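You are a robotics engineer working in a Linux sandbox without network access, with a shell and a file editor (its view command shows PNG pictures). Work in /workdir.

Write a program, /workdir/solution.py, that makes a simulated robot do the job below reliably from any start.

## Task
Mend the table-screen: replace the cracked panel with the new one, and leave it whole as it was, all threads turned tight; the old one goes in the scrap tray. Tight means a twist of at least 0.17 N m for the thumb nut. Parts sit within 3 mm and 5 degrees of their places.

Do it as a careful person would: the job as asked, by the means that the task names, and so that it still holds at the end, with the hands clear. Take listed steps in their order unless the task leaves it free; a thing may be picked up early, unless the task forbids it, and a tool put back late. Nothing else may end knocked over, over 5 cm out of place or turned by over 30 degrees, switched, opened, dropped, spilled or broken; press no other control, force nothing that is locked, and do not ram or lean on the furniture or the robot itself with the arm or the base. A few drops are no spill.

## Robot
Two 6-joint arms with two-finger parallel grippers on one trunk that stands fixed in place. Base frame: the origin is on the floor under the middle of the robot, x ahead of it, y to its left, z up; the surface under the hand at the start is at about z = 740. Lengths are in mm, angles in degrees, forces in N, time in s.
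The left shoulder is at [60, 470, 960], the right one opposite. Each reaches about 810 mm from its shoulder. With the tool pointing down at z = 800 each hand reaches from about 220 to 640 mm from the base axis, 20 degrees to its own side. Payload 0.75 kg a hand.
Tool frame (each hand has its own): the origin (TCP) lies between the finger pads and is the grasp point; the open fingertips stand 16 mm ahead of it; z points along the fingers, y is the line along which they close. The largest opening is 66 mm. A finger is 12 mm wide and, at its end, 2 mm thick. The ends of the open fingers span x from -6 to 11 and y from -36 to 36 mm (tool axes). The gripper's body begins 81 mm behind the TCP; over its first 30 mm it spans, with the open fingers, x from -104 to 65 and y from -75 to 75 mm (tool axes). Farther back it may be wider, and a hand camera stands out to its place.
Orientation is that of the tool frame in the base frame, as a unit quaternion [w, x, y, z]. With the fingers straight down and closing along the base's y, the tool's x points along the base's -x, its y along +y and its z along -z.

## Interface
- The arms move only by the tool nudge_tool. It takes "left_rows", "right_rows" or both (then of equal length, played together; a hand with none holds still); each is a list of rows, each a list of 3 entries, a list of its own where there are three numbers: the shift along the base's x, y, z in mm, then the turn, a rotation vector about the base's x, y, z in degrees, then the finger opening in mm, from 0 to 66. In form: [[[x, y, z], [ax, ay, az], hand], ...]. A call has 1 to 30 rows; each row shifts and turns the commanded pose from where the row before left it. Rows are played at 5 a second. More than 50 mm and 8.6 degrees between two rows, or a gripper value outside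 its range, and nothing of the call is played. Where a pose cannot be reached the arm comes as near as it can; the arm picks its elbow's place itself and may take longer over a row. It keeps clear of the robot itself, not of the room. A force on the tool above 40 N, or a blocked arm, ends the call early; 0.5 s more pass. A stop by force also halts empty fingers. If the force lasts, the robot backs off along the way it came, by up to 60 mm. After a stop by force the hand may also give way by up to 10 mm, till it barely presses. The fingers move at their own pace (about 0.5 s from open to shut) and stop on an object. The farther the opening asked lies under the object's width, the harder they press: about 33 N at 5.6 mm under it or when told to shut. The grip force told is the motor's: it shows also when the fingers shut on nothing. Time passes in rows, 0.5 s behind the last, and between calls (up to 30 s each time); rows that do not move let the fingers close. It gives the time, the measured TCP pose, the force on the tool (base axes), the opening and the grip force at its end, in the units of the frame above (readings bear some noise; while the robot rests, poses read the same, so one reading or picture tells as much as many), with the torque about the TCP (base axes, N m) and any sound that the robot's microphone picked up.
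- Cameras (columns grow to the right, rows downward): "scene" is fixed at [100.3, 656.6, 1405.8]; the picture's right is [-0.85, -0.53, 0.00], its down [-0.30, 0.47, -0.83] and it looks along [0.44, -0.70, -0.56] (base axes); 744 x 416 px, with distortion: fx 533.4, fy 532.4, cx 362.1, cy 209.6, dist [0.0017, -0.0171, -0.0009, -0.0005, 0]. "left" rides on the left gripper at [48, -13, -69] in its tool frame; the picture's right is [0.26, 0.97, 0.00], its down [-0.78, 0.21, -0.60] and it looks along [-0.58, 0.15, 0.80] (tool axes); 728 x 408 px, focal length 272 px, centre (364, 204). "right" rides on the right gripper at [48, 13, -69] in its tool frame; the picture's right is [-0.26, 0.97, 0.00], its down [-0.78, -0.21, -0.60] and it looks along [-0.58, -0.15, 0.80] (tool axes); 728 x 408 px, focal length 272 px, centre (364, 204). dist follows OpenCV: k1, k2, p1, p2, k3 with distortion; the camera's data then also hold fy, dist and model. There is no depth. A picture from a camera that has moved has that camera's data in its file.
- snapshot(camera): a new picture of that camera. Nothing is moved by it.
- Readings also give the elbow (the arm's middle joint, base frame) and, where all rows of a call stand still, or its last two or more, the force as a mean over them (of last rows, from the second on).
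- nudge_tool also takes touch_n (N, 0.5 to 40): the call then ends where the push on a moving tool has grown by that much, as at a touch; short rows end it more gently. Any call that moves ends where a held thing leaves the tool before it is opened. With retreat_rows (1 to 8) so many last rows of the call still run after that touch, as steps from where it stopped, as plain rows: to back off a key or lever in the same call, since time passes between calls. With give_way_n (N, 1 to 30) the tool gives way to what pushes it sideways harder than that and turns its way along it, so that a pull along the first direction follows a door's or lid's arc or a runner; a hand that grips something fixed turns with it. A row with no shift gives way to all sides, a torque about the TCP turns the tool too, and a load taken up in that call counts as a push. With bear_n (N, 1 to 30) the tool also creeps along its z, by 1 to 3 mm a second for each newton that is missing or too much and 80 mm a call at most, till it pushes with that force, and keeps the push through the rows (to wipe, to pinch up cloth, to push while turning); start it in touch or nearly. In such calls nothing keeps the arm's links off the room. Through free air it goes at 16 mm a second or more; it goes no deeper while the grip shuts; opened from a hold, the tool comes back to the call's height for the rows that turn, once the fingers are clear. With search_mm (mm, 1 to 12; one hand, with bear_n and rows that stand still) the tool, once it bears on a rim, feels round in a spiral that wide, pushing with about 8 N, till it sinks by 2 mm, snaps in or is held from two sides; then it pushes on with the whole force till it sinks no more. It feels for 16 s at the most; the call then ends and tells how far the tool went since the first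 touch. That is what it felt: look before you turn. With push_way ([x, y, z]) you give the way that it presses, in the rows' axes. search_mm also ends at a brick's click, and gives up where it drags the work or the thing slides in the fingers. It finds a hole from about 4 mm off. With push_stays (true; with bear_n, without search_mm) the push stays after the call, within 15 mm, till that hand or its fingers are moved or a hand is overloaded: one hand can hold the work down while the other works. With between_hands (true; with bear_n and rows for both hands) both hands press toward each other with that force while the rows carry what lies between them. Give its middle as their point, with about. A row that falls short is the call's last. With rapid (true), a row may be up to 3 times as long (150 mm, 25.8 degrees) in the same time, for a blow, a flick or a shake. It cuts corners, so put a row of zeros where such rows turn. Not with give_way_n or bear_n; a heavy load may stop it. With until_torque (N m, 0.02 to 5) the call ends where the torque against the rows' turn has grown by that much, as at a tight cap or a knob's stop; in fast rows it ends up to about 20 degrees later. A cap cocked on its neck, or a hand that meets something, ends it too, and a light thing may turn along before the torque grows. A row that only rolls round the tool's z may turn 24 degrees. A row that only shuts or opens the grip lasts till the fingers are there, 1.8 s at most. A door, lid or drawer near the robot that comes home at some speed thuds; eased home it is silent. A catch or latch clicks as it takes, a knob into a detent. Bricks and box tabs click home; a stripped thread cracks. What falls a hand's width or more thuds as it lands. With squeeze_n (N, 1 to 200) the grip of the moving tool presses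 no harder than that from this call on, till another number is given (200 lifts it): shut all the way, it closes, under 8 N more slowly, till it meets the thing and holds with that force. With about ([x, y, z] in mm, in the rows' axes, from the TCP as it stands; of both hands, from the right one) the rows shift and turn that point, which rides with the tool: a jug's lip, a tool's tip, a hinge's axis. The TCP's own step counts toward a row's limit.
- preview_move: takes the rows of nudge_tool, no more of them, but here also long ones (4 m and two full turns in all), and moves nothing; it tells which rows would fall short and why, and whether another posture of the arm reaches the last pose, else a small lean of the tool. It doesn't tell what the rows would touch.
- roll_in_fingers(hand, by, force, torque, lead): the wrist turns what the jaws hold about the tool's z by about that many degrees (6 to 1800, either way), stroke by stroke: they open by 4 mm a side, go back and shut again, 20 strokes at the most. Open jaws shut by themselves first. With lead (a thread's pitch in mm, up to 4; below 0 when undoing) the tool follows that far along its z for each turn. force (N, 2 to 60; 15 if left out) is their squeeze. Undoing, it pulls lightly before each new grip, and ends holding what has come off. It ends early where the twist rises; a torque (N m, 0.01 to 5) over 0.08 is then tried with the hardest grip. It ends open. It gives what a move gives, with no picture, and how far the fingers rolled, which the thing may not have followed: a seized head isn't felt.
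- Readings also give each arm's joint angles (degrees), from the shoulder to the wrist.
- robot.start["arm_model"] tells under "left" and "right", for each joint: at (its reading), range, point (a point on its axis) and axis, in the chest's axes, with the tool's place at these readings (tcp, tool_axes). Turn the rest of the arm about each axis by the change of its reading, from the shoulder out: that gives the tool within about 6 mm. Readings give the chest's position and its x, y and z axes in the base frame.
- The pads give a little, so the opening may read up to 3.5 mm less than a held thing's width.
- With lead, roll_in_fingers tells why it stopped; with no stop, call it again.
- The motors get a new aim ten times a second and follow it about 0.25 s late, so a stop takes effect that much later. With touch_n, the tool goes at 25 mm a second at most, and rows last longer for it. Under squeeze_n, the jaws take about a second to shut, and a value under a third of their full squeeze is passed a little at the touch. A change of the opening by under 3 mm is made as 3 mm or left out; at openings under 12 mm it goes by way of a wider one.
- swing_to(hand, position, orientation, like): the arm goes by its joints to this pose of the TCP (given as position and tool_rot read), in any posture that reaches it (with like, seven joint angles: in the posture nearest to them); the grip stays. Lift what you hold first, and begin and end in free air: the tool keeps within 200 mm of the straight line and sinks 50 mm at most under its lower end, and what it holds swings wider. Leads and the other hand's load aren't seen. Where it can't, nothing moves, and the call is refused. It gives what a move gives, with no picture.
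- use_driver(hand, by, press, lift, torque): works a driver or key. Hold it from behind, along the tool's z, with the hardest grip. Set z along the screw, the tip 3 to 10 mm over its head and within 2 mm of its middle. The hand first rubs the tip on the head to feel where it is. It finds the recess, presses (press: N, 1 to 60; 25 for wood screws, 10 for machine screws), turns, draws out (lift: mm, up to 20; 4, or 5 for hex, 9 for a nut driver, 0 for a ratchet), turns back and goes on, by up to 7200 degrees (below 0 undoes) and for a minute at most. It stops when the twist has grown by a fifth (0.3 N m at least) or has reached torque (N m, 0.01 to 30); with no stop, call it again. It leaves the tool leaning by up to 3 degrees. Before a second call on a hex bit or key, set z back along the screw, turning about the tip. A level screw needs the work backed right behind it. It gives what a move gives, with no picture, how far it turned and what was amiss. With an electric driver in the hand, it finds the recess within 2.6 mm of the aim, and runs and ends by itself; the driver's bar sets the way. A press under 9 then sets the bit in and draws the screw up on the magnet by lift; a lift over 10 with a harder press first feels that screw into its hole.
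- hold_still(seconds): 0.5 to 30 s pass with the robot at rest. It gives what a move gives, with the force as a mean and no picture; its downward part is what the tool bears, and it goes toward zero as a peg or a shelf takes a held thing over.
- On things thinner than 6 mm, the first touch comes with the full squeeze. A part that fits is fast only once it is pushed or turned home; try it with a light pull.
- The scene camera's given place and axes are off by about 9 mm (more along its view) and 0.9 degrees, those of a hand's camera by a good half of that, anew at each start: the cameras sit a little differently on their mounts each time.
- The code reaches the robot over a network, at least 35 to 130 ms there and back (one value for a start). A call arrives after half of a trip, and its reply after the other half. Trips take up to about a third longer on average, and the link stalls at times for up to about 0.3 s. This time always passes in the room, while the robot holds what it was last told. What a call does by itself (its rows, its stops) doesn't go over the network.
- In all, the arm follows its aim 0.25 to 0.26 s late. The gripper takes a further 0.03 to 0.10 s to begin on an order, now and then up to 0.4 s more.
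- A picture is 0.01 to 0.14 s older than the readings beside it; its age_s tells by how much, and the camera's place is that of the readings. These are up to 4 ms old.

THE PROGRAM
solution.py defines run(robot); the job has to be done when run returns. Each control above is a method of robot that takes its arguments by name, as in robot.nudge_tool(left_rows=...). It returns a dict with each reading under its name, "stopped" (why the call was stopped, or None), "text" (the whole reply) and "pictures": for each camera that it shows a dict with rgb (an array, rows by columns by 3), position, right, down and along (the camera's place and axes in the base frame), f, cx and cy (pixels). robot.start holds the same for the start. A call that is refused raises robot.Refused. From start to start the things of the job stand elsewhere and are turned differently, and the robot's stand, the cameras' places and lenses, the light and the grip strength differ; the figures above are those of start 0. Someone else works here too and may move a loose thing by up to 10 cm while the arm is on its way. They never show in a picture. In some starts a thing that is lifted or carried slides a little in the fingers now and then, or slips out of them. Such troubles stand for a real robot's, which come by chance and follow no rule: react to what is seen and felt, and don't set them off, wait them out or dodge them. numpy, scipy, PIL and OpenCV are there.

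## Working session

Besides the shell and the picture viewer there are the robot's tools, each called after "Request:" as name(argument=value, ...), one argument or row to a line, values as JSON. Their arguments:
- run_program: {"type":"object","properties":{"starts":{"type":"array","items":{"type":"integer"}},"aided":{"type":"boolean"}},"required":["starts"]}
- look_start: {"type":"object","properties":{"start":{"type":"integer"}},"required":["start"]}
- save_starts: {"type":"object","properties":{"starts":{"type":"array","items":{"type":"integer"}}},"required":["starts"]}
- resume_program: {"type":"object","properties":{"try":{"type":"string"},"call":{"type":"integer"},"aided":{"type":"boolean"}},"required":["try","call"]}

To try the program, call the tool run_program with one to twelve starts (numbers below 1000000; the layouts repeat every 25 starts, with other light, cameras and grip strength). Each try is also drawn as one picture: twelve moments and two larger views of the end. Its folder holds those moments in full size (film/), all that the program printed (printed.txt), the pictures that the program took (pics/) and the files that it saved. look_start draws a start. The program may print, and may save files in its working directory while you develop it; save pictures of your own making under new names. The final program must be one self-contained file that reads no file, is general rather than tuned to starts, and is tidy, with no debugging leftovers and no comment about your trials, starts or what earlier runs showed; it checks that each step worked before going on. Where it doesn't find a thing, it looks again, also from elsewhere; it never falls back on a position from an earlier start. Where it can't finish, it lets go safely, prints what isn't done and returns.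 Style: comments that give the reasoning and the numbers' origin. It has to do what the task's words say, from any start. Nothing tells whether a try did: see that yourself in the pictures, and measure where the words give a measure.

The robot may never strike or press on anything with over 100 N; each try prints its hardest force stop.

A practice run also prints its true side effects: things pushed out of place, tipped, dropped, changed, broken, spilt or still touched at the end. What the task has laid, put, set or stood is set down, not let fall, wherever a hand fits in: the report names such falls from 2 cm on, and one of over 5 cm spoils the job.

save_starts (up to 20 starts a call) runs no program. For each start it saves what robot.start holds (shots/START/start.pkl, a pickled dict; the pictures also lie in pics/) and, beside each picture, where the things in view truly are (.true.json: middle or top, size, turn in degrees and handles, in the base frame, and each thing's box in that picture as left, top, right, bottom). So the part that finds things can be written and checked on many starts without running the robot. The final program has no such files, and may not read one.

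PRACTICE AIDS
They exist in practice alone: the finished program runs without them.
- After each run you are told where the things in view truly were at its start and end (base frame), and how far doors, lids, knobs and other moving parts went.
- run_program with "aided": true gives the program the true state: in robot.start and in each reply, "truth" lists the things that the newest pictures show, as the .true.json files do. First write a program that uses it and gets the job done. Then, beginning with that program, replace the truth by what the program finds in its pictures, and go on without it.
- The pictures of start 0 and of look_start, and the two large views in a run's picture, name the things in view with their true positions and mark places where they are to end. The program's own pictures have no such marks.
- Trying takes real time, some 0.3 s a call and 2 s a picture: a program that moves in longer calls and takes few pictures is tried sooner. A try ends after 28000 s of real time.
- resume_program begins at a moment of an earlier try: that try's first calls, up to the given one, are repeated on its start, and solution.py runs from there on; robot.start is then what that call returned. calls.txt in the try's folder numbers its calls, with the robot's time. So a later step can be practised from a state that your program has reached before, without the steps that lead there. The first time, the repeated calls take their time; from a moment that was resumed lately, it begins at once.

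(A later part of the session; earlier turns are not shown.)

```bash
cd /workdir; wc -l src/*.py dev/*.py; cat src/a_base.py src/b_shapes.py src/c_camera.py
```

```text
    80 src/a_base.py
   149 src/b_shapes.py
   228 src/c_camera.py
   283 src/d_arm.py
   327 src/e_scene.py
   254 src/f_work.py
   623 src/g_job.py
    27 dev/arm.py
    31 dev/ba.py
     8 dev/calls.py
    23 dev/col.py
     9 dev/common.py
    11 dev/crop.py
    30 dev/e1.py
    14 dev/e2.py
    13 dev/e3.py
    20 dev/e4.py
    12 dev/e5.py
    17 dev/e6.py
    22 dev/e7.py
    22 dev/e8.py
    14 dev/e9.py
    29 dev/findtest.py
   104 dev/fing.py
    32 dev/fric.py
    20 dev/fric2.py
    10 dev/grid.py
    70 dev/harness.py
    12 dev/lags.py
    14 dev/lay.py
     9 dev/lib.py
     8 dev/mont.py
    10 dev/paints.py
    29 dev/plantest.py
    10 dev/plantest2.py
    23 dev/roll.py
     9 dev/showfit.py
    53 dev/stand.py
    39 dev/stats.py
    20 dev/t1.py
    30 dev/top.py
    87 dev/v0.py
    53 dev/xlib.py
  2888 total
from contextlib import suppress
from functools import lru_cache
from itertools import product

import cv2
import numpy as np
from scipy.ndimage import map_coordinates
from scipy.spatial.transform import Rotation

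# Lengths are in mm and angles in degrees. A pose is a 4 x 4 matrix. A twist is a small change
# of pose: three turns, then three shifts.
RAD = np.pi / 180
UP = np.array([0.0, 0.0, 1.0])
DOWN = np.diag([-1.0, 1.0, -1.0])  # fingers straight down, closing along the base's y
inv = np.linalg.inv
norm = np.linalg.norm


class Trouble(Exception):
    """A step that did not work; the text says what was seen or felt."""


def turn(vector):
    return Rotation.from_rotvec(vector, degrees=True).as_matrix()


def turn_of(matrix):
    return Rotation.from_matrix(matrix).as_rotvec(degrees=True)


def pose(place=(0, 0, 0), axes=None):
    out = np.eye(4)
    out[:3, 3] = place
    if axes is not None:
        out[:3, :3] = axes
    return out


def upright(x, y, z, yaw):
    return pose((x, y, z), turn(UP * yaw))


def yaw_of(frame):
    return np.degrees(np.arctan2(frame[1, 0], frame[0, 0]))


def tilt_of(frame):
    return np.degrees(np.arccos(min(1.0, abs(frame[2, 2]))))


def shifted(frame, by):
    return pose(by) @ frame


def apply(frame, points):
    return np.asarray(points, float) @ frame[:3, :3].T + frame[:3, 3]


def between(start, end):
    """The twist from one pose to another, in base axes, about the poses' own origin."""
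    return np.r_[turn_of(end[:3, :3] @ start[:3, :3].T), end[:3, 3] - start[:3, 3]]


def twisted(frame, twist):
    """The pose after a twist that is given in its own axes."""
    return frame @ pose(twist[3:], turn(twist[:3]))


def carry(frame):
    """The matrix that restates a twist in the frame's own axes as one of its parent frame."""
    out = np.zeros((6, 6))
    out[:3, :3] = out[3:, 3:] = frame[:3, :3]
    out[3:, :3] = np.cross(frame[:3, 3], frame[:3, :3].T).T * RAD
    return out


def wrap(angle, period=360.0):
    return (angle + period / 2) % period - period / 2


# ---------------------------------------------------------------------------------------------
# Shapes. Each thing is a few convex prisms, sized from close pictures of it.
# ---------------------------------------------------------------------------------------------
NOTHING, GREEN, CREAM, BRASS, BLACK, WOOD, OTHER = range(7)

TABLE = 740.0
TABLE_FRONT = 210.0  # the robot's own stand reaches about this far
STUD_Y = 88.0       # the studs stand this far either side of the screen's middle
BASE_TOP = 20.0     # heights above the table: the foot of the panel,
POST_TOP = 140.0    # the posts' ends, on which the rail lies,
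RAIL_TOP = 152.0    # the rail's top, on which the nuts bear,
STUD_TOP = 165.0    # and the tips of the studs
NUT_HIGH = 15.0
PANEL_HALF, PANEL_HIGH = 80.5, 118.0
HOLDER_FLOOR = 8.0  # the new panel stands this high in its holder
TRAY_FLOOR, TRAY_RIM = 4.0, 30.0


class Prism:
    """A convex outline drawn out along one axis, with sample points on its edges and faces."""

    def __init__(self, outline, span, paint, axis=2, trust=1.0):
        outline = np.asarray(outline, float)
        following = np.roll(outline, -1, 0)
        if np.sum(outline[:, 0] * following[:, 1] - outline[:, 1] * following[:, 0]) < 0:
            outline = outline[::-1]
        n = len(outline)
        side = np.roll(outline, -1, 0) - outline
        outward = np.c_[side[:, 1], -side[:, 0]] / norm(side, axis=1)[:, None]
        low, high = sorted(span)
        self.corners = np.roll(np.r_[np.c_[outline, np.full(n, low)],
                                     np.c_[outline, np.full(n, high)]], axis + 1, 1)
        self.normals = np.roll(np.r_[np.c_[outward, np.zeros(n)], [[0, 0, -1], [0, 0, 1]]],
                               axis + 1, 1)
        self.levels = np.r_[(outward * outline).sum(1), -low, high]
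        self.paint, self.trust = paint, trust
        self.middle = self.corners.mean(0)
        self.radius = norm(self.corners - self.middle, axis=1).max()
        # An edge is two corners and the two faces that meet in it; it gets a point every 4 mm.
        i = np.arange(n)
        j = (i + 1) % n
        edges = np.r_[np.c_[i, j, i, np.full(n, n)], np.c_[i + n, j + n, i, np.full(n, n + 1)],
                      np.c_[j, j + n, i, j]]
        points, steps, faces = [], [], []
        for a, b, *pair in edges:
            along = self.corners[b] - self.corners[a]
            count = max(1, round(norm(along) / 4))
            points += [self.corners[a] + along * (k + 0.5) / count for k in range(count)]
            steps += [along / count] * count
            faces += [pair] * count
        self.points, self.steps, self.faces = np.array(points), np.array(steps), np.array(faces)

    def patches(self, random):
        """Random points on the faces, about one to 150 mm2, and their normals times their areas."""
        n = len(self.corners) // 2
        i = np.arange(n)
        j = (i + 1) % n
        triangles = np.r_[np.c_[i, j, j + n, i], np.c_[i, i + n, j + n, i],
                          np.c_[0 * i, i, j, 0 * i + n], np.c_[0 * i + n, i + n, j + n, 0 * i + n + 1]]
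        corners = self.corners[triangles[:, :3]]
        areas = norm(np.cross(corners[:, 1] - corners[:, 0], corners[:, 2] - corners[:, 0]), axis=1) / 2
        count = int(np.clip(areas.sum() / 150, 40, 250))
        pick = np.searchsorted(np.cumsum(areas), (np.arange(count) + 0.5) / count * areas.sum())
        points = np.einsum("nk,nkd->nd", random.dirichlet([1, 1, 1], count), corners[pick])
        return points, self.normals[triangles[pick, 3]] * areas.sum() / count

    def gap(self, points):
        """How far points (in the prism's frame) lie outside; never more than the true gap."""
        return (points @ self.normals.T - self.levels).max(-1)


def box(x, y, z, paint, trust=1.0):
    return Prism([(x[0], y[0]), (x[1], y[0]), (x[1], y[1]), (x[0], y[1])], z, paint, 2, trust)


def disc(y, radius, z, paint, trust=1.0, sides=32):
    angle = np.arange(sides) * 2 * np.pi / sides
    return Prism(np.c_[radius * np.cos(angle), y + radius * np.sin(angle)], z, paint, 2, trust)


def stand_shape():
    # The base's edges are rounded and its long sides are beaded, so its outline counts less.
    parts = [box((-40.1, 40.1), (-108.9, 108.9), (3, 17), GREEN, 0.4),
             box((-37, 37), (-106, 106), (0, BASE_TOP), GREEN, 0),
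             box((-42, 42), (-105, 105), (7, 13), OTHER, 0)]
    height = (BASE_TOP, POST_TOP)
    for side in (1, -1):
        cheek = (side * 73.3, side * 81.5)
        parts += [box((-10.7, 10.7), (side * 81.5, side * 97.7), height, GREEN),
                  box((-10.7, -3.6), cheek, height, GREEN), box((3.6, 10.7), cheek, height, GREEN),
                  disc(side * STUD_Y, 3, (POST_TOP, STUD_TOP), OTHER, 0, 8)]
    return parts


def rail_shape():
    angle = np.linspace(0, np.pi, 17)
    crest = np.c_[48 * np.cos(angle), 12 + 16.8 * np.sin(angle)]
    return [box((-11.8, 11.8), (-103.8, 103.8), (0.1, 11.9), GREEN),
            Prism(crest, (-5.2, 5.2), GREEN, 0, 0.4)]


def nut_shape():
    # The twelve-sided head, 25 mm over its corners, is taken as round; a collar lies under it.
    return [disc(0, 12.2, (4.5, NUT_HIGH), BRASS), disc(0, 7.9, (0, 4.5), BRASS, 0.5, 16)]


def panel_shape():
    return [box((-3, 3), (-PANEL_HALF, PANEL_HALF), (0, PANEL_HIGH), CREAM)]


def holder_shape():
    """The slotted holder, in the frame of the panel that stands in it."""
    return [box((-35, 35), (-50, 50), (-HOLDER_FLOOR, 0), OTHER, 0),
            box((-20, 20), (-50, 50), (0, 30 - HOLDER_FLOOR), OTHER, 0)]


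def tray_shape():
    """220 x 170 mm, long side along x, with rounded corners."""
    outline = [(sx * x, sy * y) for sx, sy, order in ((1, 1, 1), (-1, 1, -1), (-1, -1, 1), (1, -1, -1))
               for x, y in ((110, 74), (107, 82), (99, 85))[::order]]
    walls = [box((-98, 98), (side * 81, side * 84.5), (1, TRAY_RIM - 0.5), BLACK, 0) for side in (1, -1)]
    walls += [box((side * 106, side * 109.5), (-73, 73), (1, TRAY_RIM - 0.5), BLACK, 0) for side in (1, -1)]
    return [Prism(outline, (0, TRAY_RIM), BLACK, 2, 0.3)] + walls


def leaflet_shape():
    """The room that is left to the leaflet, which leans back behind the screen (screen's frame)."""
    return [Prism([(0, 52), (280, 200), (280, 260), (0, 260)], (-150, 330), NOTHING, 1, 0)]


PLATFORM = box((0, 160), (-400, 400), (780, 880), OTHER, 0)  # the front of what bears the arms


@lru_cache
def gripper_shape(opening):
    """The fingers, the camera, the body and the wrist of a gripper, in its tool frame."""
    parts = [box((-104, 65), (-75, 75), (-111, -81), OTHER, 0),
             box((-104, 80), (-80, 80), (-150, -111), OTHER, 0),
             box((-50, 50), (-50, 50), (-240, -150), OTHER, 0),
             box((30, 75), (-40, 40), (-81, -58), OTHER, 0)]
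    for side in (1, -1):
        inner = side * opening / 2
        parts += [Prism([(16, -2), (16, 9), (0, 12), (0, -8)], (inner, inner + side * 9), OTHER, 1, 0),
                  Prism([(0, -8), (0, 12), (-27, 18), (-27, -17)], (inner, inner + side * 21), OTHER, 1, 0),
                  Prism([(-27, -17), (-27, 18), (-42, 24), (-81, 24), (-81, -35)],
                        (inner + side * 3, inner + side * 45), OTHER, 1, 0)]
    return parts


# ---------------------------------------------------------------------------------------------
# Pictures
# ---------------------------------------------------------------------------------------------
# The three straight edges that a finger shows to its own hand's camera (outer, inner and tip),
# in tool axes for the finger on the +y side of a shut gripper. They were triangulated from
# pictures at several openings. Behind them: which side of each edge is the finger.
FINGER_EDGES = np.array([[[8.56, 2.21, 15], [16.71, 19.36, -25]],
                         [[-1.15, -0.14, 15], [-23.32, 6.07, -45]],
                         [[7.5, -0.04, 15.34], [-1.0, -0.21, 14.96]]])
FINGER_SIDES = np.array([1, -1, -1])
FINGER_HULLS = [np.array([[8.6, 2.2, 15.3], [8.6, 0, 15.3], [-1.2, -0.2, 15.3], [-1.2, 2.2, 15.3],
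                          [-27, 7, -55], [17.5, 21, -29], [17.5, 4.5, -29], [-27, 33, -55]]),
                np.array([[17.5, 21, -29], [17.5, 4.5, -29], [-27, 7, -55], [24, 6, -42],
                          [24, 27, -42], [24, 6, -58], [24, 45, -52], [-27, 45, -62],
                          [-27, 7, -75], [10, 7, -70]])]
TIP = 15.5  # the fingertips' way ahead of the TCP


def finger(points, side, opening):
    return (points + [0, opening / 2, 0]) * [1, side, 1]


def sample(image, pixels):
    return map_coordinates(image, [pixels[..., 1], pixels[..., 0]], order=1, mode="nearest")


def ramp(value, zero, one):
    return np.clip((value - zero) / (one - zero), 0, 1)


class Camera:
    """A hand's camera: its lens, and its mount (its pose in the tool frame)."""

    def __init__(self, picture, tool):
        axes = Rotation.from_matrix(np.c_[picture["right"], picture["down"], picture["along"]])
        self.told = inv(tool) @ pose(picture["position"], axes.as_matrix())
        self.mount = self.told
        self.f = picture["f"]
        self.centre = np.array([picture["cx"], picture["cy"]]) - 0.5
        self.size = np.array(picture["rgb"].shape[1::-1])

    def pixel(self, points):
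        return points[..., :2] / np.maximum(points[..., 2:], 1.0) * self.f + self.centre

    def ray(self, pixels):
        return np.c_[(pixels - self.centre) / self.f, np.ones(len(pixels))]

    def slope(self, points, normals):
        """How far a point's image moves along the normal for a twist in the camera's frame."""
        depth = points[:, 2:]
        pull = self.f / depth * np.c_[normals, -(normals * points[:, :2]).sum(1) / depth[:, 0]]
        return np.c_[np.cross(points, pull) * RAD, pull]

    def finger_mask(self, opening):
        mask = np.zeros(self.size[::-1], np.uint8)
        for side in (1, -1):
            for hull in FINGER_HULLS:
                points = apply(inv(self.mount), finger(hull, side, opening))
                points[:, 2] = np.maximum(points[:, 2], 6)
                cv2.fillConvexPoly(mask, cv2.convexHull(np.int32(self.pixel(points))), 1)
        return cv2.dilate(mask, cv2.getStructuringElement(cv2.MORPH_ELLIPSE, (9, 9)))

    def _finger_points(self, mount, opening):
        """Points on the fingers' edges (camera frame), with the image normals that point out."""
        points, normals = [], []
        for side in (1, -1):
            for edge, inside, count in zip(FINGER_EDGES, FINGER_SIDES, (30, 30, 8)):
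                a, b = apply(inv(mount), finger(edge, side, opening))
                along = self.pixel(b) - self.pixel(a)
                points.append(a + (b - a) * np.linspace(0.06, 0.9, count)[:, None])
                normals.append(np.tile(along[::-1] * [1, -1] * inside * side / norm(along), (count, 1)))
        return np.concatenate(points), np.concatenate(normals)

    def calibrate(self, shots):
        """Find the true mount from pictures (rgb, opening) of the hand's own open fingers."""
        greys = [(cv2.GaussianBlur(rgb.astype(np.float32).mean(2), (0, 0), 0.6), opening)
                 for rgb, opening in shots]
        # The mount is off by some 5 mm, most along the view: first try all shifts to 3 times that.
        across = np.arange(-11, 11.1, 1.0)
        shifts = np.stack(np.meshgrid(across, across, np.arange(-18, 18.1, 2)), -1).reshape(-1, 3)
        score = 0
        for grey, opening in greys:
            points, normals = (part[::3] for part in self._finger_points(self.told, opening))
            dark = np.minimum(cv2.GaussianBlur(grey, (0, 0), 1), 110)
            at = self.pixel(points - shifts[:, None])
            score = score + (sample(dark, at + 3 * normals) - sample(dark, at - 3 * normals)).sum(1)
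        off = np.r_[0, 0, 0, shifts[score.argmax()]]
        prior = np.diag(1 / np.array([0.35, 0.35, 0.35, 4, 4, 6]) ** 2)
        for reach in (6, 4, 3, 2, 2, 2):
            hessian, gradient, misses = prior.copy(), prior @ off, []
            for grey, opening in greys:
                points, normals = self._finger_points(twisted(self.told, off), opening)
                steps = np.arange(-reach - 2, reach + 2.1, 0.25)
                profile = sample(grey, self.pixel(points)[:, None] + steps[:, None] * normals[:, None])
                rise = np.gradient(profile, axis=1) * 4
                peak = rise[:, 8:-8].argmax(1) + 8
                rows, window = np.arange(len(points))[:, None], peak[:, None] + np.arange(-5, 6)
                top = rise[rows, window]
                weight = np.maximum(top - 0.4 * top[:, 5:6], 0) + 1e-9
                miss = (weight * steps[window]).sum(1) / weight.sum(1)
                good = (top[:, 5] > 8) & (profile[rows[:, 0], peak - 8] < 95)
                slope = self.slope(points, normals)
                trust = good / (0.4 ** 2 + (2 * miss / reach) ** 2 * 0.64)
                hessian += slope.T @ (slope * trust[:, None])
                gradient += slope.T @ (trust * miss)
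                misses.append(np.where(good, np.abs(miss), 9))
            off = off - np.linalg.solve(hessian, gradient)
        self.mount = twisted(self.told, off)
        return np.mean(np.concatenate(misses) < 0.6)


class Shot:
    """One picture, with how much each pixel looks like each paint (0 to 1)."""

    def __init__(self, camera, rgb, opening):
        self.camera = camera
        self.rgb = rgb.astype(np.float32)
        self.mask = camera.finger_mask(opening)
        soft = cv2.GaussianBlur(self.rgb, (0, 0), 0.8) + 6
        # The fingers are a neutral grey in every picture, so they give the camera's colour cast.
        grey = soft[(cv2.erode(self.mask, np.ones((25, 25), np.uint8)) > 0) & (soft.mean(2) < 95)]
        cast = np.median(grey, 0) if len(grey) else np.full(3, 48.0)
        # Measured as (log green/red, log green/blue) against that grey: green paint (0.19, 0.31),
        # brass (-0.21, 0.71), table (-0.16, 0.32), paper (0, 0), panel from (0, 0.12) in the
        # light to (-0.09, 0.3) in the shade, and its petals (-0.4, 0).
        a = np.log(soft[..., 1] / soft[..., 0] * cast[0] / cast[1])
        b = np.log(soft[..., 1] / soft[..., 2] * cast[2] / cast[1])
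        light = soft[..., 1] / cast[1]
        plain = ramp(a, -0.125, -0.085) * ramp(b, 0.45, 0.36)
        petal = ramp(b - a / 2, 0.33, 0.27) * ramp(a, -0.5, -0.44)
        cream = (np.maximum(plain, petal) * ramp(a, 0.13, 0.06) * ramp(b - a / 3, 0.04, 0.08)
                 * ramp(light, 1.4, 2.0))
        # The panel's top edge is often overexposed to white. So is paper, but that is wide.
        white = np.float32(ramp(soft.min(2), 185, 215))
        white -= 0.45 * cv2.morphologyEx(white, cv2.MORPH_OPEN, np.ones((21, 21), np.uint8))
        # Where the lamp is mirrored in a nut, its top shades from bright yellow into white.
        brass = np.float32(ramp(a + b, 0.2, 0.32) * ramp(a, 0.08, 0.01))
        bright = np.float32(ramp((soft / soft.max((0, 1)))[..., :2].min(2), 0.78, 0.86))
        glare = cv2.erode(np.minimum(brass, bright), np.ones((3, 3), np.uint8))
        for _ in range(45):
            glare = np.minimum(cv2.dilate(glare, np.ones((3, 3), np.uint8)), bright)
        self.paint = {
            GREEN: ramp(np.minimum(a, b), 0.06, 0.15),
            CREAM: np.maximum(cream, white),
            BRASS: np.maximum(brass, glare),
            BLACK: ramp(np.hypot(a, b) - 0.1 * ramp(light, 2.0, 1.5), 0.22, 0.12) * ramp(light, 2.6, 2.0),
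            WOOD: (ramp(a, -0.05, -0.1) * ramp(a, -0.36, -0.3) * ramp(b, 0.14, 0.2)
                   * ramp(b, 0.58, 0.5))}

    def free(self, pixels, border=4):
        """Which pixels lie in the picture and aren't behind the hand's own fingers."""
        inside = ((pixels > border) & (pixels < self.camera.size - 1 - border)).all(-1)
        at = np.int32(np.where(inside[..., None], pixels + 0.5, 0))
        return inside & (self.mask[at[..., 1], at[..., 0]] == 0)

    def find_edges(self, outline, reach):
        """For each outline point, the way (pixels, outward) to its paint's edge, and if found."""
        steps = np.arange(-reach - 2.5, reach + 2.6, 0.5)
        line = outline.pixels[:, None] + steps[:, None] * outline.normals[:, None]
        along = outline.normals[:, None, ::-1] * [-1, 1]
        colour = sum(np.stack([sample(self.rgb[..., c], line + k * along) for c in range(3)], -1)
                     for k in (-1, 0, 1)) / 3
        like = np.zeros(line.shape[:2])
        for paint in np.unique(outline.paint):
            these = outline.paint == paint
            like[these] = sample(self.paint[paint], line[these])
        # The paint says which edge is meant; the colour's half-way point says where it lies.
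        drop = (like[:, :-10] + like[:, 2:-8] - like[:, 8:-2] - like[:, 10:]) / 2 * outline.sign[:, None]
        # Paper behind a panel, or the shadow of a nut, passes for its paint: there any edge may do.
        pale = np.isin(outline.paint, (CREAM, BRASS))[:, None]
        drop = np.maximum(drop, 0.4 * pale * (np.minimum(like[:, :-10], like[:, 2:-8]) > 0.5))
        change = norm(colour[:, 2:] - colour[:, :-2], axis=2)[:, 4:-4]
        steps = steps[5:-5]
        best = (np.clip(drop, 0, 1) ** 2 * np.sqrt(change) * np.exp(-(steps / reach) ** 2 / 4)).argmax(1)
        rows = np.arange(len(best))
        window = colour[rows[:, None], best[:, None] + np.arange(11)]
        contrast = window[:, -2:].mean(1) - window[:, :2].mean(1)
        rise = np.diff((window * contrast[:, None]).sum(2), axis=1)
        weight = np.maximum(rise - 0.35 * rise.max(1, keepdims=True), 0) + 1e-9
        way = steps[best] + (weight * (np.arange(10) - 4.5) / 2).sum(1) / weight.sum(1)
        return way, (drop[rows, best] > 0.35) & (norm(contrast, axis=1) > 12)


def first_hit(solids, rays):
    """Depth and index of the first solid (prism, pose in the camera's frame) on each ray."""
    depth, index = np.full(len(rays), np.inf), np.full(len(rays), -1)
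    for k, (prism, frame) in enumerate(solids):
        normals = prism.normals @ frame[:3, :3].T
        facing = rays @ normals.T
        facing[np.abs(facing) < 1e-9] = 1e-9
        cut = (prism.levels + normals @ frame[:3, 3]) / facing
        enter = np.where(facing < 0, cut, 0).max(1)
        hit = (enter > 0) & (enter < np.where(facing > 0, cut, np.inf).min(1)) & (enter < depth)
        depth[hit], index[hit] = enter[hit], k
    return depth, index


class Outline:
    """The points of some solids' outlines at which a change of paint ought to be seen."""

    def __init__(self, shot, solids, wanted):
        camera, rows = shot.camera, [np.zeros((0, 7))]
        for k in wanted:
            prism, frame = solids[k]
            front = prism.levels + prism.normals @ frame[:3, :3].T @ frame[:3, 3] < 0
            rim = front[prism.faces[:, 0]] != front[prism.faces[:, 1]]
            points, steps = apply(frame, prism.points[rim]), prism.steps[rim] @ frame[:3, :3].T
            plane = np.cross(points, steps)
            plane *= -np.sign(plane @ apply(frame, prism.middle))[:, None]
            length = norm(camera.pixel(points + steps) - camera.pixel(points), axis=1)
            rows.append(np.c_[points, plane[:, :2] / (norm(plane[:, :2], axis=1)[:, None] + 1e-9),
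                              prism.trust * np.minimum(1, length / 5), np.full(len(points), k)])
        rows = np.concatenate(rows)
        rows = rows[(rows[:, 2] > 20) & (rows[:, 5] > 0.03) & shot.free(camera.pixel(rows[:, :3]))]
        pixels, normals, solid = camera.pixel(rows[:, :3]), rows[:, 3:5], rows[:, 6].astype(int)
        paints = np.array([prism.paint for prism, _ in solids] + [NOTHING])
        (_, inner), (_, edge), (beyond, outer), (_, farther) = (
            first_hit(solids, camera.ray(pixels + way * normals)) for way in (-3, -0.3, 0.5, 3))
        own, other = paints[solid], paints[outer]
        keep = ((edge == solid) & (paints[inner] == own) & (other != own) & (other != OTHER)
                & (paints[farther] == other) & (beyond > rows[:, 2] - 2.5))
        self.points, self.pixels, self.normals = rows[keep, :3], pixels[keep], normals[keep]
        self.weight, self.solid = rows[keep, 5], solid[keep]
        # Green is the surest paint, so an edge against green is sought as the start of green.
        self.paint = np.where(other == GREEN, GREEN, own)[keep]
        self.sign = np.where(other == GREEN, -1, 1)[keep]
```

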